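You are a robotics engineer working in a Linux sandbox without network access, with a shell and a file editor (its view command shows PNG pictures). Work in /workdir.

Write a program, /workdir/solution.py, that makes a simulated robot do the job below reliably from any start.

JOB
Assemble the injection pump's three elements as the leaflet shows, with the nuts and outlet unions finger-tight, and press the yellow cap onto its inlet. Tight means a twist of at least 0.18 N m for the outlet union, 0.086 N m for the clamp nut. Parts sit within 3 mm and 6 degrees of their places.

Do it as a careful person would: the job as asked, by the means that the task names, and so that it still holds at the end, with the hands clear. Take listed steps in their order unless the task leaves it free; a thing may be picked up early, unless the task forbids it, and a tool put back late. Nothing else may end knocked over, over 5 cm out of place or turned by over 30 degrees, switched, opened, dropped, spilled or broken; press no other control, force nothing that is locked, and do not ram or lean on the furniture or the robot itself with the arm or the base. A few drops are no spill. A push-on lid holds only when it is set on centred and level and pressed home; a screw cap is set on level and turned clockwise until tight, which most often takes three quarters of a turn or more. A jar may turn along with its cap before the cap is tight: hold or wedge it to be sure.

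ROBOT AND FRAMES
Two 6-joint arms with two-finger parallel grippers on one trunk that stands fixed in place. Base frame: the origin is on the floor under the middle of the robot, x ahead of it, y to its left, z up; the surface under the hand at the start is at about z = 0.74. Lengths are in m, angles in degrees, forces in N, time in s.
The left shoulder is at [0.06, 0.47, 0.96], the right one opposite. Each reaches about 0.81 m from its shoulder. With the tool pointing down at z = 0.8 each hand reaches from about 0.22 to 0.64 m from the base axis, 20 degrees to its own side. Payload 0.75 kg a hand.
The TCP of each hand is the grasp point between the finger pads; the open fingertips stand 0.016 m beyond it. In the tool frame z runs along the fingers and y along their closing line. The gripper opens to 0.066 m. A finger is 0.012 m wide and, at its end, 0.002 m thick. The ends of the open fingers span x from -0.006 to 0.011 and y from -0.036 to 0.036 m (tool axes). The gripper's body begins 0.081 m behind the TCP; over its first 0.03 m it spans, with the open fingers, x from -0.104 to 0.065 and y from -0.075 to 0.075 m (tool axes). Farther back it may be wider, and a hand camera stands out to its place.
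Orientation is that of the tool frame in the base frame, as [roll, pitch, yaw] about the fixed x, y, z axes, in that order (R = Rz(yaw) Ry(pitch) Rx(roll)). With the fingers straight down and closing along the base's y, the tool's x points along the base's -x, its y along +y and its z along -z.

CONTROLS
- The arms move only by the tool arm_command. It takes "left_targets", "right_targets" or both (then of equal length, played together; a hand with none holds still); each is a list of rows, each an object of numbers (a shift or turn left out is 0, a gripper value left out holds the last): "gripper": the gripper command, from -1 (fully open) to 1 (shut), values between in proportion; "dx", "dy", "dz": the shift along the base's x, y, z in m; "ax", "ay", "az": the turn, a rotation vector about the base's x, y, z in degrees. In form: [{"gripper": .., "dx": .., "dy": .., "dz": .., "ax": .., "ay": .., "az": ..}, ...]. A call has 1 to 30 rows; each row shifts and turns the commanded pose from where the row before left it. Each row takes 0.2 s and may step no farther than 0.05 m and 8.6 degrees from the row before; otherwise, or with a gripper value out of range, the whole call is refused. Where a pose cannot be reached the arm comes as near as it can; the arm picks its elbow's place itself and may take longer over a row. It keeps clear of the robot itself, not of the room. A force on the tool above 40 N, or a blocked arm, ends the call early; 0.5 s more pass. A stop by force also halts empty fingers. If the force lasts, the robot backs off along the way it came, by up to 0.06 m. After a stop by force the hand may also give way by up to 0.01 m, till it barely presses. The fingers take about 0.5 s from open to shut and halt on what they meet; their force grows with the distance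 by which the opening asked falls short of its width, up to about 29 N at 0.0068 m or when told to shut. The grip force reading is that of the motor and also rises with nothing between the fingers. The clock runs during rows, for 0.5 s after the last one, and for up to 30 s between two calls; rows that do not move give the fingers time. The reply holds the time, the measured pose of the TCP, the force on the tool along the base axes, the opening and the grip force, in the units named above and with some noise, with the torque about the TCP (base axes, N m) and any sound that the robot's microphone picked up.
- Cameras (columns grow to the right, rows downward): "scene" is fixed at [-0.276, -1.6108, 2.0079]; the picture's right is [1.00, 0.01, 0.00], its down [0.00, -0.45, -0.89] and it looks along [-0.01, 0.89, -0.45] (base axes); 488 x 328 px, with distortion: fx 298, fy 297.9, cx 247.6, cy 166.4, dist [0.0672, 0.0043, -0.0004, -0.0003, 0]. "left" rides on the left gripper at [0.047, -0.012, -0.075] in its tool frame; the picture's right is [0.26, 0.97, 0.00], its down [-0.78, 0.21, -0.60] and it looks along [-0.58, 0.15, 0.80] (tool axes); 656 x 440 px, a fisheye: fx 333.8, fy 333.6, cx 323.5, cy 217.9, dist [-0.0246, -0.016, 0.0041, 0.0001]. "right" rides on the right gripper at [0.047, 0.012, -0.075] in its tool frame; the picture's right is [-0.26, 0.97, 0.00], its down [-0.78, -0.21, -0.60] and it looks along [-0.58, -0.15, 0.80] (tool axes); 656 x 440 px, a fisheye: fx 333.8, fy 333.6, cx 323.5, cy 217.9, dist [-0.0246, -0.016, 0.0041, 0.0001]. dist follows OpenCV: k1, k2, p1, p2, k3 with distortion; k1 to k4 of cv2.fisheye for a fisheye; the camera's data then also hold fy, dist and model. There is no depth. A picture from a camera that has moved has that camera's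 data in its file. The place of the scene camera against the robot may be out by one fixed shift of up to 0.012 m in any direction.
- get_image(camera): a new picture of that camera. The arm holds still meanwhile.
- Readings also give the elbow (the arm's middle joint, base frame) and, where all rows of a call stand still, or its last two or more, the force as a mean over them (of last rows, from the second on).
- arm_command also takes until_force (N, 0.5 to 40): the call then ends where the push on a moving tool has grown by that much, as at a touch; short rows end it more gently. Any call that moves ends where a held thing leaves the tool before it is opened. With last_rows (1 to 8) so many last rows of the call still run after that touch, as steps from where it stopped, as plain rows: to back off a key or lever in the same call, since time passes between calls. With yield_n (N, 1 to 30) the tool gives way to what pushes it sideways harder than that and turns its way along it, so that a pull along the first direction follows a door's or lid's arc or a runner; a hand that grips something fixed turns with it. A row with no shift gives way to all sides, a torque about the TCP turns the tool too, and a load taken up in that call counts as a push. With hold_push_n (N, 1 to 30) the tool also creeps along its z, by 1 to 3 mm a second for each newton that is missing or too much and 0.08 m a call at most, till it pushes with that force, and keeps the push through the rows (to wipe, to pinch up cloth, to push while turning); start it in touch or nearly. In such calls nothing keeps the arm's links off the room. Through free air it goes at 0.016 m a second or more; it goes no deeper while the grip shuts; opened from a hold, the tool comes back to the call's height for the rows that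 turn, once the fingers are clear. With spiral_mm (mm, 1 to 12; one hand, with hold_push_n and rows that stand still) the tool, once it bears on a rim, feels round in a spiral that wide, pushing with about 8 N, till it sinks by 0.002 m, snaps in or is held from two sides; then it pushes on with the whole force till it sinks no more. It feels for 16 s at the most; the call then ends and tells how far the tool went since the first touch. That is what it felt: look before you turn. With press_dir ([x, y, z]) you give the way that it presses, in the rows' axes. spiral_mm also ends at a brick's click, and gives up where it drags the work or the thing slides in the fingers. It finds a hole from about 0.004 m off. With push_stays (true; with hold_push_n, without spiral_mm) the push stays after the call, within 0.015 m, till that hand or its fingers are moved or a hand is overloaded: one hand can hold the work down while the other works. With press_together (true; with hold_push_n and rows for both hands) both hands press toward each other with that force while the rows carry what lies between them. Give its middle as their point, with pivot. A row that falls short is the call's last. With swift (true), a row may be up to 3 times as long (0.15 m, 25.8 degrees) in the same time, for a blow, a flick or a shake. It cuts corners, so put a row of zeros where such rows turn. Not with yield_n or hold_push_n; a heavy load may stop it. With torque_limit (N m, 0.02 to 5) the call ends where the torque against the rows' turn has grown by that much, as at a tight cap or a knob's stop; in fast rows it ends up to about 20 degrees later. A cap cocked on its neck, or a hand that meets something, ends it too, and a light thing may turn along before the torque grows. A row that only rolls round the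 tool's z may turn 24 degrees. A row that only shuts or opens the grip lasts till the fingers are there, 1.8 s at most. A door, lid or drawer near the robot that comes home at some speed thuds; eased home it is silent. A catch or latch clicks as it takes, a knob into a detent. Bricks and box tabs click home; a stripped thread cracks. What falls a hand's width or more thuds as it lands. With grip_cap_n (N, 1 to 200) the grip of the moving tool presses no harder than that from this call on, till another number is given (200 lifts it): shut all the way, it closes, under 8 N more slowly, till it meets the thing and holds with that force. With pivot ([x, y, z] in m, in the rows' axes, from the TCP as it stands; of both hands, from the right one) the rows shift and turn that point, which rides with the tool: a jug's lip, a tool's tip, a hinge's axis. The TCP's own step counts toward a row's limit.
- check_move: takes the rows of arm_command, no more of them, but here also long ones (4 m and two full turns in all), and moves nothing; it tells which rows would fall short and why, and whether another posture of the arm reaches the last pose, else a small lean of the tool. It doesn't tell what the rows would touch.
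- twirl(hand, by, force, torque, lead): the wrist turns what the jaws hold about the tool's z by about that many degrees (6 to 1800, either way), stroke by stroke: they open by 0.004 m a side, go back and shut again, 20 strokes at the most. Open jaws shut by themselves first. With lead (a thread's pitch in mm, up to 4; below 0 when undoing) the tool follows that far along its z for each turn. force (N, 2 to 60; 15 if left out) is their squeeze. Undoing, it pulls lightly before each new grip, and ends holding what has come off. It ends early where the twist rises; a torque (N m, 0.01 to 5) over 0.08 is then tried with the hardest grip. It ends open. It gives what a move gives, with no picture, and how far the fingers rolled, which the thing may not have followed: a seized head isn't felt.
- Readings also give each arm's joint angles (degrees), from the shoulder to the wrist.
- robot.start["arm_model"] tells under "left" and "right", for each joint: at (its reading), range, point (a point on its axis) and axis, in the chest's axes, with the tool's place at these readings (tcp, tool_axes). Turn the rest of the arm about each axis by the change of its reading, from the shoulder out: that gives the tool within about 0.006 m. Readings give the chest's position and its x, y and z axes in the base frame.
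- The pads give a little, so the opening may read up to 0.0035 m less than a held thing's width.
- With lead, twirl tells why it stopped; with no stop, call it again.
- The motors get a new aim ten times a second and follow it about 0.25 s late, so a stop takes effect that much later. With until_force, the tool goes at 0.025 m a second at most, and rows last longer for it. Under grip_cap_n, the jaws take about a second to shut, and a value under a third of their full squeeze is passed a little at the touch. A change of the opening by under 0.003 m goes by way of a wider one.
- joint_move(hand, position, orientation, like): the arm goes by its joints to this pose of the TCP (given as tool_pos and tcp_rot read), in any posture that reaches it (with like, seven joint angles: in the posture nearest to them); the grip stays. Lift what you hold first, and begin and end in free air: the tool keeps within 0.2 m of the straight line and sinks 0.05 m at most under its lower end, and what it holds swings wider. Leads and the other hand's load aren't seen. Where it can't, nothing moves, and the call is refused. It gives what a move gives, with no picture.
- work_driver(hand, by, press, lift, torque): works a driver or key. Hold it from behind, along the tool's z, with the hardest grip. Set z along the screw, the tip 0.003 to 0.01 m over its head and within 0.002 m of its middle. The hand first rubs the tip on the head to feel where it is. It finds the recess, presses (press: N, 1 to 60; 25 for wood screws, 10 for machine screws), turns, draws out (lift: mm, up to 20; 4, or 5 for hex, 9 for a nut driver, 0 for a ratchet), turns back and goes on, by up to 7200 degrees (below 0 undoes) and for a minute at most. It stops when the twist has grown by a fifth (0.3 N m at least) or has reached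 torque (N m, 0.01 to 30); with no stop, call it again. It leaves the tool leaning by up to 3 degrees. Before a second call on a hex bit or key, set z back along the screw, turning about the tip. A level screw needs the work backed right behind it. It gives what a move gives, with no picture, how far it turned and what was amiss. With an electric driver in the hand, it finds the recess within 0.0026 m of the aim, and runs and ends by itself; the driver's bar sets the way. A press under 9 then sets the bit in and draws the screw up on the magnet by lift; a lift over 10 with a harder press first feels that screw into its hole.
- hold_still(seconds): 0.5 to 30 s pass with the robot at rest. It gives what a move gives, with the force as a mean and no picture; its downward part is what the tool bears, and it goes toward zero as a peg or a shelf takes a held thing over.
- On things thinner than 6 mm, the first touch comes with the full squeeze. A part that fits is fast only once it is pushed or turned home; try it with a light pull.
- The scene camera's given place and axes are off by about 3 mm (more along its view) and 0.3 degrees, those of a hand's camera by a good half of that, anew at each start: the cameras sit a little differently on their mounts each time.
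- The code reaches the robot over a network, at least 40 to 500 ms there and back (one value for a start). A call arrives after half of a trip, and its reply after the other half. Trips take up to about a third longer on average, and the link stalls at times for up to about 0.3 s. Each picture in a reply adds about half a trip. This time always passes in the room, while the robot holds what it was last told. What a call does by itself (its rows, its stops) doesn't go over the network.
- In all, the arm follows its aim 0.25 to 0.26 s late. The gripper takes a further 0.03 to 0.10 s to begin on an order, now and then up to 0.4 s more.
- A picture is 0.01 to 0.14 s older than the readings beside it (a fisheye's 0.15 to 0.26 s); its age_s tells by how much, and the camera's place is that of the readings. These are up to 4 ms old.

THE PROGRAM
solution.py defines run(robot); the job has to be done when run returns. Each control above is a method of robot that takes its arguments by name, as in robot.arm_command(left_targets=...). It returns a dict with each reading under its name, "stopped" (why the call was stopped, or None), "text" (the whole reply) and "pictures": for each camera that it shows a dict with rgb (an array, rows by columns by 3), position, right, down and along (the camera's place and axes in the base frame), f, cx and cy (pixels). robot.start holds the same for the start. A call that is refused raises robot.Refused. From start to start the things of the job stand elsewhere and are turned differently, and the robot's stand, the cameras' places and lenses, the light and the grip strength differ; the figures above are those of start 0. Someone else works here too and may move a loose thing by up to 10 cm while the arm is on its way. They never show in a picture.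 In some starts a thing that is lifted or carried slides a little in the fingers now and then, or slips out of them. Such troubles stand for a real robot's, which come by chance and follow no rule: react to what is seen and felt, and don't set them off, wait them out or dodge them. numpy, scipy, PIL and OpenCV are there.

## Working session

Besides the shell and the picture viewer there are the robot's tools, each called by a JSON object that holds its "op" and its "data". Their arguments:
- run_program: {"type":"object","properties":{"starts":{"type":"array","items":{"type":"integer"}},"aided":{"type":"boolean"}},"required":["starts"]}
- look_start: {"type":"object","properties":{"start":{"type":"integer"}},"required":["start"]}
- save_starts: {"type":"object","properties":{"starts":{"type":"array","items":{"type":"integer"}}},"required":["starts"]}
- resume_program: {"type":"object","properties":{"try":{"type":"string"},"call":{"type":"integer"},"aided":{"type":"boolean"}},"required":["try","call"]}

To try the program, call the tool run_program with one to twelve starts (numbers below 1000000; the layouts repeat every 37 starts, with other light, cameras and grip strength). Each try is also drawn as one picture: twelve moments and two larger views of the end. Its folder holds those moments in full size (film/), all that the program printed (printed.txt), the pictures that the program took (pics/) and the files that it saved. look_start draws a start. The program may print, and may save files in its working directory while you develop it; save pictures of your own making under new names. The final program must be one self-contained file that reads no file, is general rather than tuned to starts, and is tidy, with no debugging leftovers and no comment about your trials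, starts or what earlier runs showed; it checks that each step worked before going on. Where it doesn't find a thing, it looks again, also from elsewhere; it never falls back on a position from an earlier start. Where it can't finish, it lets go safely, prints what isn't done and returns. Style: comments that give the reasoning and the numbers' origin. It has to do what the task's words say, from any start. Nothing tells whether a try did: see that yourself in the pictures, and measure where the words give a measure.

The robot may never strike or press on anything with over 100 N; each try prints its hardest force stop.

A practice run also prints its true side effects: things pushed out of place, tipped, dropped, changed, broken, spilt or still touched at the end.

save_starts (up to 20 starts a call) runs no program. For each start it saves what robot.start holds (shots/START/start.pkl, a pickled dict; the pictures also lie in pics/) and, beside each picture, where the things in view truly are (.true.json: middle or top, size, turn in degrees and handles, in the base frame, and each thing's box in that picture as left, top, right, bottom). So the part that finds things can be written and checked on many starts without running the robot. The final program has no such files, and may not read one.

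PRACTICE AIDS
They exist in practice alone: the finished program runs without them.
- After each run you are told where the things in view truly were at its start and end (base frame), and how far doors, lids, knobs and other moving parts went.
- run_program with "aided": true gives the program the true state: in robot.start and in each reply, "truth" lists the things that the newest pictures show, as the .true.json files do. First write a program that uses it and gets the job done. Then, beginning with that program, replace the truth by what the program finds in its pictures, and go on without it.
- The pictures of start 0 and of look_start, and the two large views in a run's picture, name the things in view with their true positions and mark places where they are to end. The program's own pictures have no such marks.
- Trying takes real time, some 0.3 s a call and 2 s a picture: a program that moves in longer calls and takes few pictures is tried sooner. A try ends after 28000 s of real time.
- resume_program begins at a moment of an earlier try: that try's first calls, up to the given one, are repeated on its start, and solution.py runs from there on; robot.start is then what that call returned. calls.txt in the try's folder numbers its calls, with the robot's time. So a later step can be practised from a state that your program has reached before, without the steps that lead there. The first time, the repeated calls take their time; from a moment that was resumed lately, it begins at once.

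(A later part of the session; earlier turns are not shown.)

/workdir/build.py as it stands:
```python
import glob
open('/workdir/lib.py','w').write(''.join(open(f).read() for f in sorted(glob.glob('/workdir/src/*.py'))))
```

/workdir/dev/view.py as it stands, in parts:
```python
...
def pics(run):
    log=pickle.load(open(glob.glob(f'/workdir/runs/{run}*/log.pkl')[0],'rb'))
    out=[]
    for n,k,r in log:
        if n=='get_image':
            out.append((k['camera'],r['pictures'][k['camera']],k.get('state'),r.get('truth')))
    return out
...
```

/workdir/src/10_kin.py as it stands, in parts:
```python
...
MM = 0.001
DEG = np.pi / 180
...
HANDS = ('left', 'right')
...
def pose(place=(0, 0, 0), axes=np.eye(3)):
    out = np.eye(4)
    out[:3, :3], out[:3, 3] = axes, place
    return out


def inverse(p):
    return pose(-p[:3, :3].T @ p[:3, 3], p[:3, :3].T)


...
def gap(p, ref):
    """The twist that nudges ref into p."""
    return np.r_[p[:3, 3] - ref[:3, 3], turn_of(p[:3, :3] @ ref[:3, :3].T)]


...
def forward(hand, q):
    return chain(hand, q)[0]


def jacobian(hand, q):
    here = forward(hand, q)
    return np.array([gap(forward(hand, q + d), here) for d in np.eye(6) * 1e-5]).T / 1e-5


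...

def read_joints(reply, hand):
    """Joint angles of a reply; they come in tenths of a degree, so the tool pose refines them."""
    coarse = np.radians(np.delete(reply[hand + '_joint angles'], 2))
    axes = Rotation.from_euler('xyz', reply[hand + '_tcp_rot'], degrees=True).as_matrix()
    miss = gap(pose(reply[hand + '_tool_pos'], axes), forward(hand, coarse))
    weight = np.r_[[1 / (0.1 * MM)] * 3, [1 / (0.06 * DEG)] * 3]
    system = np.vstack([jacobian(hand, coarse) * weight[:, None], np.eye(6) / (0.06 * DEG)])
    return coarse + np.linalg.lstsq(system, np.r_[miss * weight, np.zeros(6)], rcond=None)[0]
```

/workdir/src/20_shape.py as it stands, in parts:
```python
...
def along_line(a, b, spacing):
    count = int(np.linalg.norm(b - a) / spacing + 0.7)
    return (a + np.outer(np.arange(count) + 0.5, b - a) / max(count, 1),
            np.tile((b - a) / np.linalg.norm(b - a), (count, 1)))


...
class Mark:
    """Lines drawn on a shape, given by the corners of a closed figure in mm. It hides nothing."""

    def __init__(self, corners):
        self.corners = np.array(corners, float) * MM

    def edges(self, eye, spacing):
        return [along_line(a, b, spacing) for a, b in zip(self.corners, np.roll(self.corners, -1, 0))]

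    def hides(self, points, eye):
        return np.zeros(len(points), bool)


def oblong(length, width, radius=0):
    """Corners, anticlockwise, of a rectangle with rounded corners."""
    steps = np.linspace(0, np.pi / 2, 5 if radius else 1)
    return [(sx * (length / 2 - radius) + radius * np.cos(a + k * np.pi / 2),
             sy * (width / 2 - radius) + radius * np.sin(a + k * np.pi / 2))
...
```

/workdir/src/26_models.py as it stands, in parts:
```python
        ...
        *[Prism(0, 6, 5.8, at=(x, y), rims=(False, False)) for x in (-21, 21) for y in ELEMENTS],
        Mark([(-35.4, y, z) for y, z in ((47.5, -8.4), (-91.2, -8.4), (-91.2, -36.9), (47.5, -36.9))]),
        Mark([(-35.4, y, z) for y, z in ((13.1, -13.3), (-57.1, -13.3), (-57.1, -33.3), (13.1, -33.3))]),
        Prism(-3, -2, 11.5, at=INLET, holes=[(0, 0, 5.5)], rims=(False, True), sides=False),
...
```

```bash
cd /workdir; cat solution.py; echo ------; cat dev/dbg.py; echo ------; cat dev/tap.py; echo -----; cat dev/t9.py; echo -----; cat dev/t10.py; echo ----; cat dev/view.py; echo ----; cat dev/fing.py; echo ---; cat dev/t13.py; echo ---; cat dev/dims.py
```

```text
import sys; sys.path[:0]=['/workdir','/workdir/dev']
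from lib import *
from tap import Tap
import pickle
np.set_printoptions(precision=2,suppress=True,linewidth=170)
def go(a,T,n=None):
    q=a.joints_for(T); n=n or int(np.abs(q-a.q).max()/(5*DEG))+2
    s=np.linspace(0,1,n+1)[1:]; s=s*s*(3-2*s)
    a.follow(a.q+s[:,None]*(q-a.q))
    return gap(a.tool(),T)*np.repeat([1000,1/DEG],3)
def run(robot):
    R=Tap(robot)
    try:
        L,Rt=Arm(R,'left'),Arm(R,'right')
        L.offset=np.array([.78,0,-.56,-3.66,.11,-.36])*DEG; Rt.offset=np.array([-.45,-.9,.43,3.27,-3.23,-.8])*DEG
        L.sync(); Rt.sync()
        print(go(Rt,pose([0.33,-0.30,1.0],leaning(0,0))),go(L,pose([0.30,0.22,0.95],leaning(0,0))))
        for a in (L,Rt):
            for g in (-1,-0.5,0,0.4,0.7,1,-1):
                a.play([a.aim],[g]); print(a.hand,g,a.width); R.get_image(camera=a.hand)
        print(go(Rt,pose([0.31,-0.06,1.10],leaning(75*DEG,53*DEG))))
        L.play([L.aim],[0.3])
        for az in (-105,-60,-15,30,75):
            print(go(L,pose([0.33,0.14,1.02],leaning(az*DEG,0))),L.q/DEG); R.get_image(camera='right')
        for az in (75,30,-15):
            print(go(L,pose([0.32,0.07,0.97],leaning(az*DEG,0))),L.q/DEG); R.get_image(camera='right')
        print(go(Rt,pose([0.33,-0.30,1.0],leaning(0,0))))
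        print(go(L,pose([0.48,0.12,1.02],leaning(-40*DEG,20*DEG))))
        rec=[]
        for k,(y,le) in enumerate([(-0.02,42),(0.03,35),(0.08,30),(0.03,35)]):
            for z in (0.99,0.975,0.965,0.957,0.952,0.948,0.944,0.940,0.92):
                T=pose([0.565,y,z],leaning(bearing('left',[0.565,y,0]),le*DEG))
                q0=L.q.copy(); e=go(L,T); print(z,e,(L.q-L.joints_for(T))/DEG)
            print(L.lead/DEG)
            go(L,pose([0.565,y,0.99],leaning(bearing('left',[0.565,y,0]),le*DEG)))
    finally: R.save()
------
import sys; sys.path[:0]=['/workdir','/workdir/dev']
from lib import *
from mont import mont
import pickle,glob
np.set_printoptions(precision=2,suppress=True,linewidth=170)
U6=np.repeat([1000,1/DEG],3)
def given(p):
    R=np.array([p['right'],p['down'],p['along']]).T; U,_,V=np.linalg.svd(R); return pose(p['position'],U@V)
def mkview(h,p,st,cam,shift=np.zeros(3),margin=4):
    v=View(p,cam); M=inverse(forward(h,read_joints(st,h)))@given(p); M[:3,3]+=shift
    for hull in finger_hulls(st[h+'_grip_width']): v.cover(apply(inverse(M),hull),margin)
    return v
def overlay(v,bodies,k=2,crop=None,rot=True,gain=1,others=(),mask=True,pad=25):
    im=v.rgb[:,:,::-1].copy(); im=(255*(im/255)**(1/gain)).astype(np.uint8)
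    pts=[edge_rows(v,pr,T,others)[1] for pr,T in bodies]
    if crop=='auto':
        a=np.vstack(pts) if sum(map(len,pts)) else np.array([[300,200.]]); lo=np.maximum(a.min(0)-pad,0).astype(int); hi=np.minimum(a.max(0)+pad,[656,440]).astype(int); crop=(*lo,*hi)
    x0,y0,x1,y1=crop or (0,0,656,440)
    o=cv2.resize(im[y0:y1,x0:x1],None,fx=k,fy=k,interpolation=cv2.INTER_CUBIC)
    if mask:
        m=cv2.resize(v.clear[y0:y1,x0:x1],o.shape[1::-1],interpolation=cv2.INTER_NEAREST); o[cv2.morphologyEx(m,cv2.MORPH_GRADIENT,np.ones((2,2)))>0]=(255,255,0)
    for c,p in zip([(0,0,255),(0,255,0),(255,0,255),(0,255,255)]*9,pts):
        for u in p: cv2.circle(o,tuple(np.round(((u-[x0,y0]+0.5)*k-0.5)*16).astype(int)),12,c,-1,cv2.LINE_AA,4)
    return cv2.rotate(o,cv2.ROTATE_180) if rot else o
def show(ims,cols=2): mont(ims,'/workdir/pics/m1.png',cols)
def planeview(v,T,axes,ra,rb,at,ppm=4,gain=1,step=10):
    """resample on plane of body frame T: axes=(i,j) horizontal, vertical axis idx; ra, rb ranges in mm (start,end); at: third coordinate"""
    a=np.linspace(ra[0],ra[1],int(abs(ra[1]-ra[0])*ppm),endpoint=False); b=np.linspace(rb[0],rb[1],int(abs(rb[1]-rb[0])*ppm),endpoint=False)
    X=np.full((len(b),len(a),3),at*MM); X[...,axes[0]]=a[None]*MM; X[...,axes[1]]=b[:,None]*MM
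    u=v.project(apply(T,X)).astype(np.float32); o=cv2.remap(v.rgb[:,:,::-1].copy(),u[...,0],u[...,1],cv2.INTER_CUBIC)
    o=(255*(np.clip(o,0,255)/255.)**(1/gain)).astype(np.uint8)
    ta=[t for t in range(-1000,1000,step) if min(ra)<t<max(ra)]; tb=[t for t in range(-1000,1000,step) if min(rb)<t<max(rb)]
    for y in tb:
        cv2.putText(o,str(y),(0,int(abs(y-rb[0])*ppm)+4),0,0.35,(0,0,255))
        for x in ta: cv2.circle(o,(int(abs(x-ra[0])*ppm),int(abs(y-rb[0])*ppm)),1 if step*ppm>25 else 0,(0,0,255) if x and y else (0,255,0),-1)
    for x in ta[::1 if step*ppm>30 else 2]: cv2.putText(o,str(x),(int(abs(x-ra[0])*ppm)-8,10),0,0.35,(0,0,255))
    return o
SH0={0:{'left':np.array([3.1,-.5,-2.9])*MM,'right':np.array([3,2.4,-.7])*MM},1:{'left':np.array([-.6,2.6,-.2])*MM,'right':np.array([-1.9,1.9,2.3])*MM}}
def sfm(n):
    P,M,*_=pickle.load(open(f'/workdir/dev/sfm{n}.pkl','rb')); T,X=pickle.load(open(f'/workdir/dev/pose{n}.pkl','rb'))
    return P,[mkview(p[0],p[1],p[2],pose(*t),SH0[n][p[0]],3) if p[0] in HANDS and p[2] is not None else None for p,t in zip(P,T)],X
------
import pickle,time
class Tap:
    """logs every call (pictures included) to log.pkl"""
    def __init__(s,robot):
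        s._r=robot; s.start=robot.start; s.Refused=robot.Refused; s.log=[('start',{},robot.start)]; s.t0=time.time(); s.state=robot.start; s.n=0
    def __getattr__(s,name):
        f=getattr(s._r,name)
        def g(**k):
            r=f(**k); s.n+=1
            if 'left_tool_pos' in r: s.state=r
            s.log.append((name,dict(k,state=s.state if name=='get_image' else None,wall=time.time()-s.t0),r)); return r
        return g
    def save(s): pickle.dump(s.log,open('log.pkl','wb')); print('wall %.0f calls %d'%(time.time()-s.t0,s.n))
-----
from dbg import *
from scipy.optimize import least_squares
_,old=pickle.load(open('dev/pumpdim.pkl','rb'))
out={}
for n in (0,1):
    P,V,X=sfm(n); T=old[n][0]; S=[]
    M={h:np.mean([gap(inverse(forward(h,read_joints(p[2],h)))@given(p[1]),inverse(forward(h,read_joints(P[[q[0] for q in P].index(h)][2],h)))@given(P[[q[0] for q in P].index(h)][1])) for p in P if p[0]==h],0) for h in HANDS}
    M={h:nudge(inverse(forward(h,read_joints(P[[q[0] for q in P].index(h)][2],h)))@given(P[[q[0] for q in P].index(h)][1]),M[h]) for h in HANDS}
    for h in HANDS: print('mount scatter',np.std([gap(inverse(forward(h,read_joints(p[2],h)))@given(p[1]),M[h]) for p in P if p[0]==h],0)*U6)
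    for i,(p,v) in enumerate(zip(P,V)):
        if v is None: continue
        h=p[0]; tool=given(p[1])@inverse(M[h]); q=backward(h,tool); qr=read_joints(p[2],h)
        if q is None: q=qr.copy()
        elif qr[4]<0: q=q*[1,1,1,1,-1,1]; q[[3,5]]+=np.pi
        q=qr+wrap(q-qr)
        if abs(qr[4])<8*DEG: q=qr
        f=Fit([v],PUMP,T,firm(0.005,0.03)) if np.linalg.norm(v.camera[:3,3]-T[:3,3])<0.35 else None
        S.append((i,h,q,v.camera,None if f is None or f.count<200 or f.match<0.55 else (inverse(v.camera)@f.pose,f.information)))
    out[n]=(S,M,T)
pickle.dump(out,open('dev/sight.pkl','wb'))
-----
from dbg import *
from scipy.optimize import least_squares
out=pickle.load(open('dev/sight.pkl','rb'))
def cam(x,h,q,M): 
    k=12*HANDS.index(h); return forward(h,q+x[k:k+6])@nudge(M[h],x[k+6:k+12])
def solve(S,M,T):
    W=[]
    for i,h,q,c,s in S:
        lever=(c@s[0])[:3,3]-c[:3,3]; B=np.eye(6); B[:3,3:]=-np.cross(np.eye(3),lever).T*-1
        N=B@np.diag(np.r_[[0.2*MM]*3,[0.04*DEG]*3]**2)@B.T
        W.append(np.linalg.cholesky(np.linalg.inv(2*np.linalg.inv(s[1]+np.eye(6))+N)).T)
    sig=np.r_[np.tile(np.r_[np.array([.7,.7,.7,2.5,2.5,2.5])*DEG,[2.2*MM]*3,[.15*DEG]*3],2),[0.1,0.1,0.002],0.0005,0.0005,1]
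    def f(x):
        Pp=nudge(pose([0.565,0.03,0.864]),x[24:])
        return np.concatenate([w@gap(cam(x,h,q,M)@s[0],Pp) for w,(i,h,q,c,s) in zip(W,S)]+[x/sig])
    r=least_squares(f,np.zeros(30),x_scale=sig.clip(0,0.01),loss='soft_l1',f_scale=2)
    return r.x,np.sqrt(np.diag(np.linalg.inv(r.jac.T@r.jac))),r.fun[:-30].reshape(-1,6)
K=np.r_[np.tile(np.r_[[1/DEG]*6,[1000]*3,[1/DEG]*3],2),U6]
if __name__=='__main__':
  for n in (0,1):
    S,M,T=out[n]; S1=[s for s in S if s[4] is not None]
    x,sd,res=solve(S1,M,T); print(len(S1),'rms',res.std())
    for a in (slice(0,12),slice(12,24),slice(24,30)): print((x*K)[a],'\n   sd',(sd*K)[a])
    Pp=nudge(pose([0.565,0.03,0.864]),x[24:])
    for h in HANDS:
        e=np.array([gap(cam(x,h,q,M),Pp@inverse(T)@c)*U6 for i,hh,q,c,s in S if hh==h]); print(h,'vs sfm mean',e.mean(0),'sd',e.std(0))
        e=np.array([gap(cam(x,h,q,M)@s[0],Pp)*U6 for i,hh,q,c,s in S1 if hh==h and np.linalg.norm(s[0][:3,3])<0.21]); print(h,len(e),'pump',e.mean(0),'sd',e.std(0))
----
import sys,cv2,numpy as np,pickle,glob
sys.path.insert(0,'/workdir')
from mont import mont
def pics(run):
    log=pickle.load(open(glob.glob(f'/workdir/runs/{run}*/log.pkl')[0],'rb'))
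    out=[]
    for n,k,r in log:
        if n=='get_image':
            out.append((k['camera'],r['pictures'][k['camera']],k.get('state'),r.get('truth')))
    return out
def bgr(p,rot=True):
    im=np.ascontiguousarray(p['rgb'][:,:,::-1])
    return cv2.rotate(im,cv2.ROTATE_180) if rot else im
if __name__=='__main__':
    P=pics(sys.argv[1]); idx=eval(sys.argv[2]); cols=int(sys.argv[3]); sc=float(sys.argv[4])
    ims=[]
    for i in idx:
        if i>=len(P): continue
        im=bgr(P[i][1])
        if len(sys.argv)>5:
            x0,y0,x1,y1=eval(sys.argv[5]); im=im[y0:y1,x0:x1].copy()
        im=cv2.resize(im,None,fx=sc,fy=sc,interpolation=cv2.INTER_CUBIC)
        cv2.putText(im,str(i),(3,18),0,0.7,(0,255,255),2); ims.append(im)
    print(len(P)); mont(ims,'/workdir/pics/m1.png',cols,1)
----
from t10 import *
from view import pics
sets=[]
for n in (0,1):
    S,M,T=out[n]; S1=[s for s in S if s[4] is not None and s[2][2]>30*DEG and not (n==0 and s[0]==70)]
    x,sd,res=solve(S1,M,T); P=pickle.load(open(f'dev/sfm{n}.pkl','rb'))[0]
    for k,h in enumerate(HANDS):
        m=nudge(M[h],x[12*k+6:12*k+12]); vs=[(View(p[1],m),0.066) for p in P if p[0]==h][::2]
        if n==0: vs+=[(View(p[1],m),w) for p,w in zip(pics('008')[7*k:7*k+5],(0.066,0.05,0.033,0.02,0.01))]*3
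        sets.append((m,vs,sd[12*k+6:12*k+12]))
L0=np.array([[8.7,1.6,14.7,17.5,22,-28],[-1.2,0.3,14.7,-21,6.4,-42],[-1.0,0.3,14.7,8.5,0.3,14.7]],float)
def lines(L,w):
    for s in (-1,1):
        for k,l in enumerate(L):
            a,b=[(p*MM+[0,w/2,0])*[1,s,1] for p in (l[:3],l[3:])]; n=(14,14,3)[k]; t=np.linspace(*((.06,.6),(.06,.9),(.25,.75))[k],n)
            yield a+t[:,None]*(b-a),np.tile((b-a)/np.linalg.norm(b-a),(n,1)),s,k
def pts(L,w):
    l=list(lines(L,w)); return np.vstack([a[0] for a in l]),np.vstack([a[1] for a in l]),np.concatenate([[a[2]*(a[3]+1)]*len(a[0]) for a in l])
x=np.r_[L0.ravel(),np.zeros(24),0]; x0=x.copy()
sig=np.r_[[1,1,1,2,2,.01]*2,[.01,1,1,.01,1,1],np.concatenate([s[2] for s in sets]),0.3]
for reach in (5,3,2):
    D=[]
    for k,(m,vs,sd) in enumerate(sets):
        for v,w in vs:
            v.camera=nudge(m,x[18+6*k:24+6*k]); p,t,idx=pts(x[:18].reshape(3,6),w); u,nr=v.normals(p,t); off,con,side=v.steps(u,nr,reach)
            vis=(np.abs(idx)==1)|(np.sign(idx)*v.camera[1,3]<w/2-0.003)
            ok=(con[:,0]>8)&vis; D.append((k,v,w,u+off[:,:1]*nr,nr,ok,side[:,0],idx))
    def f(x):
        r=[]; C={w:pts(x[:18].reshape(3,6),w)[0] for w in (0.066,0.05,0.033,0.02,0.01)}; Cm=[inverse(nudge(s[0],x[18+6*k:24+6*k])) for k,s in enumerate(sets)]
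        for k,v,w,u,nr,ok,side,idx in D: r.append((((u-v.pixels(apply(Cm[k],C[w])))*nr).sum(1)+x[42]*side)[ok]/2)
        return np.concatenate(r+[(x-x0)/sig])
    r=least_squares(f,x,x_scale=sig,loss='soft_l1',f_scale=0.3*1); x=r.x
    print(np.median(np.abs(r.fun))*2)
print(x[:18].reshape(3,6),x[18:42].reshape(4,6)*U6,x[42],sep='\n')
for k,s in enumerate(sets): print(nudge(s[0],x[18+6*k:24+6*k])[:3,3]*1000)
o=0;R={}
for k,v,w,u,nr,ok,side,idx in D:
    for i,e in zip(idx[ok],r.fun[o:o+ok.sum()]*2): R.setdefault((k,w,i),[]).append(e)
    o+=ok.sum()
for k,w in sorted({a[:2] for a in R}): print(k,w,[(int(i),round(float(np.median(R[k,w,i])),2)) for i in (-3,-2,-1,1,2,3) if (k,w,i) in R])
---
from dims import *
TOP=dict(rims=(False,True)); LOW=dict(rims=(True,False)); NONE=dict(rims=(False,False))
def barrel(d,bore,top,f0,f1,mid,end,hx,hd,stem):
    return [Prism(0,f0,stem,**NONE),Prism(f0,f1,corners=lozenge(mid,end,21),holes=[(x,0,hd) for x in (-hx,hx)]),Prism(f1,top,d,holes=[(0,0,bore)],**TOP)]
def union(d0,h0,h1,af,d1,h2,d2,h3,d3,hole):
    return [Prism(0,h0,d0,**LOW),Prism(h0,h1,corners=hexagon(af)),Prism(h1,h2,d1),Prism(h2,h3-1,d2,**NONE),Prism(h3-1,h3,d3,holes=[(0,0,hole)],sides=False,**TOP)]
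def seat(d0,h0,d1,h1,bore): return [Prism(0,h0,d0),Prism(h0,h1,d1,holes=[(0,0,bore)])]
def valve(d0,h0,d1,h1,d2,h2): return [Prism(0,h0,d0,**NONE),Prism(h0,h1,d1),Prism(h1,h2,d2,**TOP)]
def spring(d,h,bore): return [Prism(0,h,d,holes=[(0,0,bore)])]
def nut(d,h0,af,h,bore): return [Prism(0,h0,d),Prism(h0,h,corners=hexagon(af),holes=[(0,0,bore)])]
def cap(d,h): return [Prism(0,h,d)]
def plate(l,w,r,h,d,e,sy): return [Prism(0,h,corners=oblong(l,w,r),holes=[(x,0,d) for x in (-50,0,50)]+[(x,0,e) for x in (-sy,sy)])]
MOD={'flanged barrel':(barrel,dict(d=29.5,bore=24,top=60,f0=30,f1=38,mid=32,end=15,hx=21,hd=7.2,stem=22),90),
 'outlet union':(union,dict(d0=22,h0=8,h1=31,af=26,d1=22,h2=43,d2=14,h3=58,d3=12,hole=3),0),
 'valve seat':(seat,dict(d0=22,h0=6,d1=15,h1=22,bore=9.5),0),'delivery valve':(valve,dict(d0=8,h0=15,d1=12,h1=21,d2=6.5,h2=27),0),
 'delivery spring':(spring,dict(d=12,h=18,bore=9),0),'clamp nut':(nut,dict(d=19,h0=2,af=13,h=11,bore=9),0),'dust cap':(cap,dict(d=20,h=16),0),
 'clamp plate':(plate,dict(l=204,w=44,r=5,h=6,d=33,e=11,sy=90),0)}
if __name__=='__main__':
  _,old=pickle.load(open('dev/pumpdim.pkl','rb'))
  SETS=[]
  for n in (0,1):
    P,V,X=sfm(n); th={(x['name'],tuple(x['centre'])):x for p in P for x in (p[3] or [])}
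    SETS.append(([v for v in V if v is not None],th.values(),old[n][0]@inverse(old[0][0]),old[n][0]))
  ims=[]
  for name,(fn,par,dy) in MOD.items():
    G=[]; M=fn(**par)
    for V,th,A,Pp in SETS:
        for t in th:
            if t['name']!=name: continue
            T=A@pose([*t['centre'][:2],t['foot_top_z'][0]],rot_z((t['yaw']+dy)*DEG)); oth=[(PUMP,Pp)]
            if 'barrel' in name: oth.append(([Prism(-6,24,corners=oblong(60,200))],T))
            if name=='delivery valve': oth.append(([Prism(-6,10,corners=oblong(40,40))],T))
            vs=[v for v in V if np.linalg.norm(v.camera[:3,3]-T[:3,3])<0.22 and len(edge_rows(v,M,T,oth)[0])>25][:12]
            if len(vs)<2: continue
            f=Fit(vs,M,T,firm([3*MM,3*MM,2*MM],0.003,0.05),oth,reaches=(6,4,3,2))
            print('  ',len(vs),'%.2f'%f.match,gap(f.pose,T)*U6)
            if f.match>0.5: G.append(dict(views=vs,pose=f.pose,prior=firm([3*MM,3*MM,0.7*MM],0.003,0.05),others=oth))
    print(name); par=dimfit(fn,par,{'*':0.7,'top':.1,'h3':.1},G,reaches=(3,2,2),pic_sig=(0.25*MM,0.02*DEG))
    c=sorted([(np.linalg.norm(v.camera[:3,3]-g['pose'][:3,3]),gi,vi) for gi,g in enumerate(G) for vi,v in enumerate(g['views'])])
    for _,gi,vi in c[:3]:
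        g=G[gi]; o=overlay(g['views'][vi],[(fn(**par),nudge(g['pose'],g['dev'][vi]))],4,'auto',pad=8,others=g['others'],gain=1.3); ims.append(cv2.resize(o,None,fx=min(1,250/max(o.shape[:2])),fy=min(1,250/max(o.shape[:2])),interpolation=cv2.INTER_AREA))
  show(ims,6)
---
from dbg import *
from scipy.spatial import cKDTree
def dimfit(model,par,sig,groups,reaches=(5,4,3,2,2,2),pic_sig=(0.3*MM,0.05*DEG),verbose=True):
    """groups: list of dict(views, pose, prior(6x6), others); per-view pose deviations too. returns par"""
    names=list(par); x=np.array([par[k] for k in names],float); x0=x.copy(); n=len(x)
    sg=np.array([sig.get(k,sig.get('*')) if k in sig or '*' in sig else 1.5 for k in names],float)
    for g in groups: g.setdefault('dev',[np.zeros(6) for v in g['views']]); g.setdefault('p0',g['pose']); g.setdefault('bleed',[0.]*len(g['views']))
    for reach in reaches:
        M=model(**dict(zip(names,x))); Ms=[model(**dict(zip(names,x+1e-3*np.eye(n)[k]))) for k in range(n)]
        data=[]
        for gi,g in enumerate(groups):
            for vi,v in enumerate(g['views']):
                T=nudge(g['pose'],g['dev'][vi]); pts,pix,nor=edge_rows(v,M,T,g.get('others',()))
                if len(pts)<8: continue
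                R=pixel_rates(v,pts,nor,T[:3,3]); eye=apply(inverse(T),v.camera[:3,3]); sp=3.0*np.linalg.norm(eye)/v.focal[0]
                D=np.zeros((len(pts),n))
                for k in range(n):
                    a=apply(T,np.vstack([p[0] for pr in Ms[k] for p in pr.edges(eye,sp)])); d,j=cKDTree(a).query(pts)
                    D[:,k]=((a[j]-pts)*R[:,:3]).sum(1)/1e-3*(d<5e-6)
                data.append((gi,vi,R,D,*v.steps(pix,nor,reach)))
        G=len(groups); N=n+6*G+7*len(data); st=np.zeros(N)
        for spread in np.geomspace(0.6*reach,max(0.55,0.2*reach),5):
            H=np.zeros((N,N)); b=np.zeros(N); H[range(n),range(n)]=1/sg**2; b[:n]=(x0-x)/sg**2; ms=[]
            for gi,g in enumerate(groups):
                s=slice(n+6*gi,n+6*gi+6); H[s,s]+=g['prior']; b[s]-=g['prior']@gap(g['pose'],g['p0'])
            for k,(gi,vi,R,D,off,con,side) in enumerate(data):
                g=groups[gi]; o=n+6*G+7*k; idx=np.r_[0:n,n+6*gi:n+6*gi+6,o:o+7]
                mis=off+st[o+6]*side-(np.c_[D,R,R]@st[idx[:-1]])[:,None]; w=firmness(con)/(1+(mis/spread)**2)**2; be=np.arange(len(R)),w.argmax(1)
                A=np.c_[D,R,R,-side[be]]; H[np.ix_(idx,idx)]+=A.T@(A*w[be][:,None]); b[idx]+=A.T@(w[be]*off[be])
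                W=firm(*pic_sig); H[o:o+6,o:o+6]+=W; b[o:o+6]-=W@g['dev'][vi]; H[o+6,o+6]+=1/0.3**2
                ms.append((firmness(con)*np.exp(-0.5*(mis/0.8)**2)).max(1).mean())
            st=np.linalg.solve(H,b)
        x+=st[:n]
        for gi,g in enumerate(groups): g['pose']=nudge(g['pose'],st[n+6*gi:n+6*gi+6])
        for k,(gi,vi,*_) in enumerate(data): groups[gi]['dev'][vi]=groups[gi]['dev'][vi]+st[n+6*G+7*k:n+6*G+7*k+6]
    sd=np.sqrt(np.diag(np.linalg.inv(H)))[:n]
    if verbose: print(' '.join('%s=%.2f(%.2f)'%t for t in zip(names,x,sd)),'| match %.3f bleed %.2f views %d'%(np.mean(ms),np.mean(st[n+6*G+6::7]),len(data)))
    return dict(zip(names,x))
```

View /workdir/start0/pics/000_scene.png

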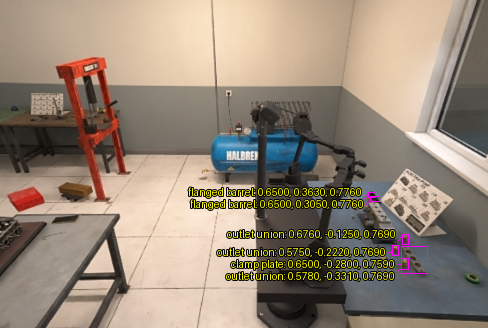

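```bash
cd /workdir; cat mont.py; ls runs/*; ls shots/0 shots/0/pics; python3 - <<'E'
import sys; sys.path.insert(0,'dev')
from view import pics
for r in ('003','004','005_start0','006_start0','007'):
    try: print(r,len(pics(r)))
    except Exception as e: print(r,e)
E
```

```text
import sys,cv2,numpy as np
def mont(files,out,cols=3,scale=1.0):
    ims=[cv2.imread(f) if isinstance(f,str) else f for f in files]
    ims=[cv2.resize(i,None,fx=scale,fy=scale,interpolation=cv2.INTER_CUBIC if scale>1 else cv2.INTER_AREA) for i in ims]
    h=max(i.shape[0] for i in ims); w=max(i.shape[1] for i in ims)
    rows=(len(ims)+cols-1)//cols
    M=np.zeros((rows*h,cols*w,3),np.uint8)
    for k,i in enumerate(ims):
        M[(k//cols)*h:(k//cols)*h+i.shape[0],(k%cols)*w:(k%cols)*w+i.shape[1]]=i
    cv2.imwrite(out,M)
if __name__=='__main__':
    mont(sys.argv[4:],sys.argv[1],int(sys.argv[2]),float(sys.argv[3]))
runs/002_start1:
pics

runs/003_start0:
calls.txt
film
film.png
pics
printed.txt
solution.py

runs/004_start0:
calls.txt
film
film.png
log.pkl
pics
printed.txt
solution.py

runs/005_start0:
calls.txt
film
film.png
log.pkl
pics
printed.txt
solution.py

runs/005_start1:
calls.txt
film
film.png
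log.pkl
pics
printed.txt
solution.py

runs/006_start0:
calls.txt
film
film.png
out.pkl
pics
printed.txt
solution.py

runs/006_start1:
calls.txt
film
film.png
out.pkl
pics
printed.txt
solution.py

runs/007_start0:
calls.txt
film
film.png
out.pkl
pics
printed.txt
solution.py

runs/008_start0:
calls.txt
film
film.png
log.pkl
pics
printed.txt
solution.py
shots/0:
pics
start.pkl

shots/0/pics:
000_left.json
000_left.png
000_left.true.json
000_right.json
000_right.png
000_right.true.json
000_scene.json
000_scene.png
000_scene.true.json
003 list index out of range
004 22
005_start0 64
006_start0 list index out of range
007 list index out of range
```

```bash
cd /workdir; python3 dev/view.py 005_start0 "range(0,64,2)" 6 0.42; python3 - <<'E'
import sys; sys.path.insert(0,'dev')
from dbg import *
from view import pics
for i,(h,p,st,t) in enumerate(pics('005_start0')):
    if i%2==0 and h!='scene': print(i,h,np.round(st[h+'_tool_pos'],2),np.round(p['along'],2))
E
```

```text
64
0 left [0.45 0.25 0.98] [ 0.37 -0.05 -0.93]
2 left [0.4  0.15 0.91] [ 0.58  0.02 -0.81]
4 left [0.46 0.29 0.82] [ 0.57 -0.1  -0.81]
6 left [0.45 0.29 0.81] [ 0.95  0.23 -0.2 ]
8 left [0.5  0.33 0.81] [ 0.83  0.51 -0.23]
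10 left [0.6  0.31 0.86] [ 0.68  0.44 -0.58]
12 left [0.6  0.32 0.82] [ 0.98  0.06 -0.19]
14 left [0.6  0.24 0.84] [ 0.31  0.93 -0.21]
16 left [0.54 0.43 0.77] [ 0.64  0.75 -0.17]
18 left [0.48 0.18 0.93] [ 0.85  0.38 -0.37]
20 left [0.54 0.09 0.91] [ 0.72  0.67 -0.19]
22 left [0.55 0.04 0.91] [ 0.98  0.01 -0.2 ]
24 left [ 0.55 -0.01  0.91] [ 0.96  0.28 -0.06]
26 left [0.5  0.07 0.91] [ 0.85  0.01 -0.53]
28 left [0.42 0.04 0.86] [ 0.99  0.1  -0.14]
30 left [0.38 0.09 0.8 ] [ 0.86  0.18 -0.47]
32 left [0.38 0.09 0.96] [ 0.52  0.43 -0.74]
34 right [ 0.5  -0.3   0.92] [ 0.45  0.02 -0.89]
36 right [ 0.52 -0.15  0.96] [ 0.56  0.22 -0.8 ]
38 right [ 0.48 -0.24  0.8 ] [ 0.85  0.31 -0.43]
40 right [ 0.47 -0.24  0.8 ] [ 0.91  0.36 -0.22]
42 right [ 0.42 -0.35  0.79] [ 0.75  0.62 -0.24]
44 right [ 0.52 -0.23  0.84] [ 0.59  0.7  -0.4 ]
46 right [ 0.63 -0.28  0.86] [ 0.61  0.58 -0.54]
48 right [ 0.61 -0.26  0.86] [ 0.94  0.04 -0.34]
50 right [ 0.49 -0.2   0.94] [ 0.45  0.7  -0.56]
52 right [ 0.56 -0.08  0.93] [-0.05  0.96 -0.26]
54 right [ 0.56 -0.05  0.92] [ 0.55  0.79 -0.27]
56 right [ 0.57 -0.01  0.93] [ 0.13  0.99 -0.1 ]
58 right [ 0.52 -0.06  0.93] [ 0.37  0.67 -0.65]
60 right [ 0.44 -0.04  0.87] [ 0.7   0.68 -0.21]
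62 right [ 0.39 -0.11  0.81] [ 0.57  0.58 -0.58]
```

View /workdir/pics/m1.png

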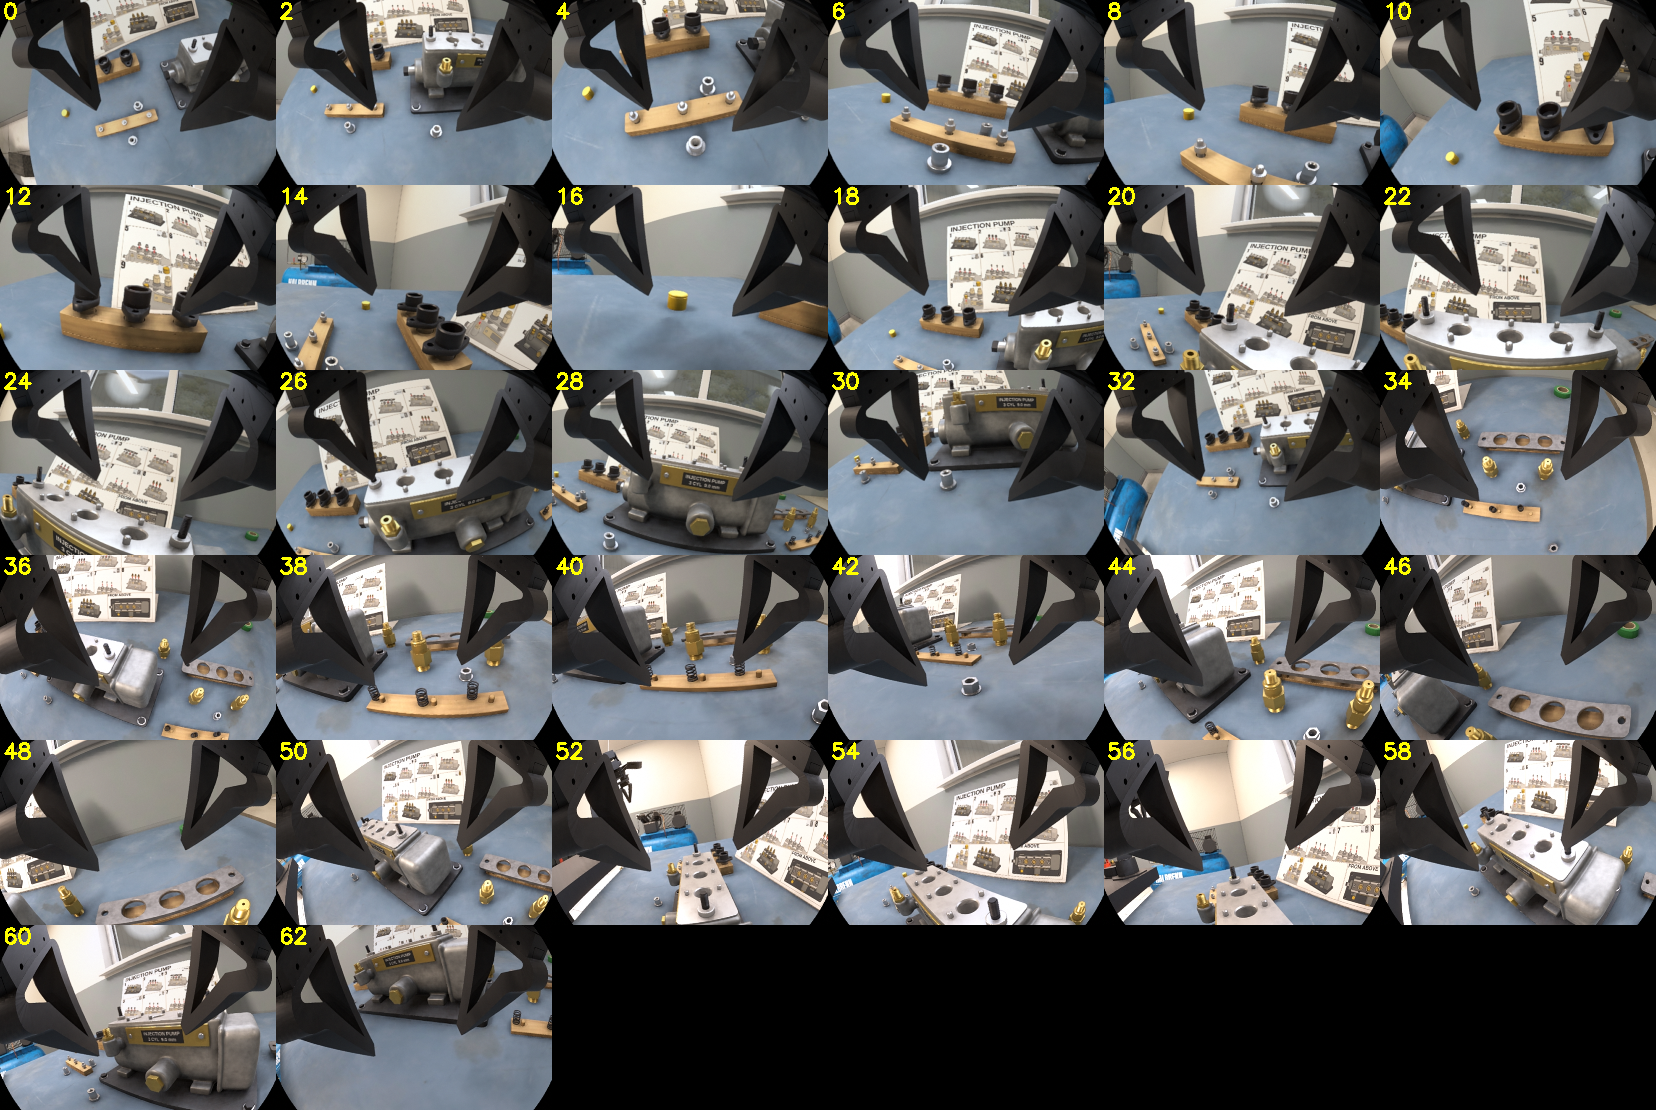

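```bash
cd /workdir; python3 - <<'E'
import re
s=open('src/10_kin.py').read()
i=s.index('def read_joints')
s=s[:i]+'''def refine_joints(hand, coarse, tool):
    """Joint angles that explain a tool pose read to 0.1 mm, from angles read to 0.1 degree."""
    weight = np.repeat([1 / (0.1 * MM), 1 / (0.06 * DEG)], 3)
    system = np.vstack([jacobian(hand, coarse) * weight[:, None], np.eye(6) / (0.06 * DEG)])
    miss = gap(tool, forward(hand, coarse))
    return coarse + np.linalg.lstsq(system, np.r_[miss * weight, np.zeros(6)], rcond=None)[0]


def read_joints(reply, hand):
    axes = Rotation.from_euler('xyz', reply[hand + '_tcp_rot'], degrees=True).as_matrix()
    coarse = np.radians(np.delete(reply[hand + '_joint angles'], 2))    # the third entry is a dummy
    return refine_joints(hand, coarse, pose(reply[hand + '_tool_pos'], axes))


def read_camera(picture):
    axes = np.array([picture['right'], picture['down'], picture['along']]).T
    return pose(picture['position'], Rotation.from_matrix(axes).as_matrix())


'''
open('src/10_kin.py','w').write(s)
s=open('src/20_shape.py').read()
s=s.replace('''    """Lines drawn on a shape, given by the corners of a closed figure in mm. It hides nothing."""

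    def __init__(self, corners):
        self.corners = np.array(corners, float) * MM

    def edges(self, eye, spacing):
        return [along_line(a, b, spacing) for a, b in zip(self.corners, np.roll(self.corners, -1, 0))]
''','''    """A line drawn on a shape, through corners given in mm. It hides nothing."""

    def __init__(self, corners):
        self.corners = np.array(corners, float) * MM

    def edges(self, eye, spacing):
        return [along_line(a, b, spacing) for a, b in zip(self.corners, self.corners[1:])]
''').replace('''        return np.zeros(len(points), bool)


def oblong''','''        return np.zeros(len(points), bool)

    def distance(self, points):
        return np.full(points.shape[:-1], np.inf)


def oblong''')
open('src/20_shape.py','w').write(s)
s=open('src/26_models.py').read()
s=s.replace("(47.5, -36.9))])","(47.5, -36.9), (47.5, -8.4))])").replace("(13.1, -33.3))])","(13.1, -33.3), (13.1, -13.3))])")
open('src/26_models.py','w').write(s)
E
cat > /tmp/a.py <<'E'
import sys; sys.path[:0]=['/workdir','/workdir/dev']
from dbg import *
for n in range(20):
    st=pickle.load(open(f'/workdir/shots/{n}/start.pkl','rb'))
    print(n,[ (np.round(st[h+'_tool_pos'],2).tolist(), np.round(read_joints(st,h)/DEG).astype(int).tolist(), np.round((inverse(forward(h,read_joints(st,h)))@read_camera(st['pictures'][h]))[:3,3]*1000).astype(int).tolist()) for h in HANDS])
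print(st['arm_model']['left'])
E
python3 build.py; python3 /tmp/a.py
```

```text
0 [([0.37, 0.19, 1.02], [42, 13, 81, 0, 87, 42], [47, -12, -75]), ([0.28, -0.07, 1.07], [61, 21, 58, 0, 101, 61], [47, 12, -75])]
1 [([0.4, 0.22, 1.02], [36, 13, 81, 0, 87, 36], [47, -11, -75]), ([0.28, -0.07, 1.08], [61, 22, 56, 0, 103, 61], [47, 12, -75])]
2 [([0.31, 0.73, 1.06], [-47, 2, 88, 0, 92, -46], [47, -13, -75]), ([0.27, -0.1, 1.09], [60, 15, 64, 0, 101, 60], [48, 13, -75])]
3 [([0.3, 0.19, 1.12], [50, 3, 75, 0, 103, 49], [47, -11, -75]), ([0.34, -0.1, 1.02], [53, 21, 69, 0, 91, 53], [46, 13, -75])]
4 [([0.36, 0.22, 1.02], [40, 6, 90, 0, 85, 40], [48, -13, -75]), ([0.28, -0.07, 1.07], [61, 20, 60, 0, 101, 61], [48, 13, -75])]
5 [([0.32, 0.15, 1.02], [51, 11, 84, 0, 86, 51], [48, -12, -75]), ([0.34, -0.1, 1.05], [53, 23, 61, 0, 97, 53], [48, 13, -75])]
6 [([0.3, 0.19, 1.13], [50, 5, 71, 0, 105, 50], [48, -13, -75]), ([0.34, -0.09, 1.02], [54, 25, 63, 0, 93, 54], [48, 13, -75])]
7 [([0.31, 0.17, 1.08], [50, 8, 76, 0, 98, 50], [47, -13, -75]), ([0.33, -0.13, 1.05], [52, 15, 72, 0, 93, 52], [48, 12, -75])]
8 [([0.37, 0.19, 1.02], [42, 13, 80, 0, 87, 42], [48, -13, -75]), ([0.33, -0.13, 1.02], [52, 16, 76, 0, 88, 52], [48, 13, -75])]
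9 [([0.32, 0.16, 1.05], [51, 9, 80, 0, 91, 50], [47, -13, -75]), ([0.34, -0.09, 1.02], [54, 24, 64, 0, 93, 53], [47, 12, -75])]
10 [([0.26, 0.13, 1.1], [60, 8, 71, 0, 101, 60], [47, -13, -75]), ([0.34, -0.09, 1.02], [53, 23, 66, 0, 92, 53], [48, 13, -75])]
11 [([0.31, 0.17, 1.11], [50, 7, 72, 0, 102, 50], [46, -13, -75]), ([0.27, -0.1, 1.07], [60, 14, 69, 0, 97, 60], [47, 12, -75])]
12 [([0.38, 0.24, 1.02], [36, 6, 90, 0, 85, 35], [48, -13, -75]), ([0.27, -0.11, 1.06], [60, 13, 73, 0, 95, 60], [48, 13, -75])]
13 [([0.36, 0.21, 1.02], [41, 7, 88, 0, 85, 41], [47, -12, -75]), ([0.34, -0.1, 1.02], [53, 21, 70, 0, 91, 53], [47, 13, -75])]
14 [([0.33, 0.14, 1.02], [51, 14, 80, 0, 88, 51], [46, -13, -75]), ([0.32, -0.15, 1.02], [51, 11, 84, 0, 86, 51], [47, 12, -75])]
15 [([0.31, 0.16, 1.05], [50, 8, 82, 0, 91, 50], [46, -12, -75]), ([0.34, -0.08, 1.02], [54, 26, 61, 0, 94, 54], [46, 12, -75])]
16 [([0.32, 0.15, 1.06], [51, 11, 76, 0, 94, 51], [46, -12, -75]), ([0.26, -0.11, 1.08], [60, 11, 71, 0, 99, 60], [47, 12, -75])]
17 [([0.39, 0.27, 1.06], [32, 6, 82, 0, 92, 32], [48, -12, -75]), ([0.33, -0.13, 1.02], [52, 15, 78, 0, 88, 51], [47, 13, -75])]
18 [([0.32, 0.15, 1.06], [51, 11, 76, 0, 94, 51], [47, -11, -75]), ([0.28, -0.07, 1.09], [61, 21, 55, 0, 104, 61], [47, 13, -75])]
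19 [([0.27, 0.11, 1.07], [60, 11, 74, 0, 96, 60], [46, -12, -75]), ([0.34, -0.08, 1.02], [54, 26, 62, 0, 93, 54], [47, 12, -75])]
{'at': [59.95, 10.86, 0.0, 73.91, 0.11, 96.11, 59.74], 'range': [[-175.0, 175.0], [-104.0, 70.0], [0.0, 0.0], [2.0, 178.0], [-175.0, 175.0], [-105.0, 126.0], [-175.0, 175.0]], 'point': [[0.06, 0.47, -0.048], [0.06, 0.47, 0.0], [0.06, 0.47, 0.0], [0.1176, 0.3704, 0.2834], [0.2173, 0.1981, 0.3016], [0.2672, 0.1119, 0.3107], [0.2662, 0.1131, 0.206]], 'axis': [[0.0, 0.0, -1.0], [0.8656, 0.5008, 0.0], [0.0, 0.0, 0.0], [0.8656, 0.5008, 0.0], [-0.4987, 0.862, -0.0911], [0.8657, 0.5006, -0.0019], [0.0093, -0.0123, 0.9999]], 'slides': [False, False, False, False, False, False, False], 'tcp': [0.2654, 0.1143, 0.111], 'tool_axes': [[-1.0, 0.0031, 0.0086], [0.0032, 0.9999, 0.0123], [-0.0086, 0.0123, -0.9999]]}
```

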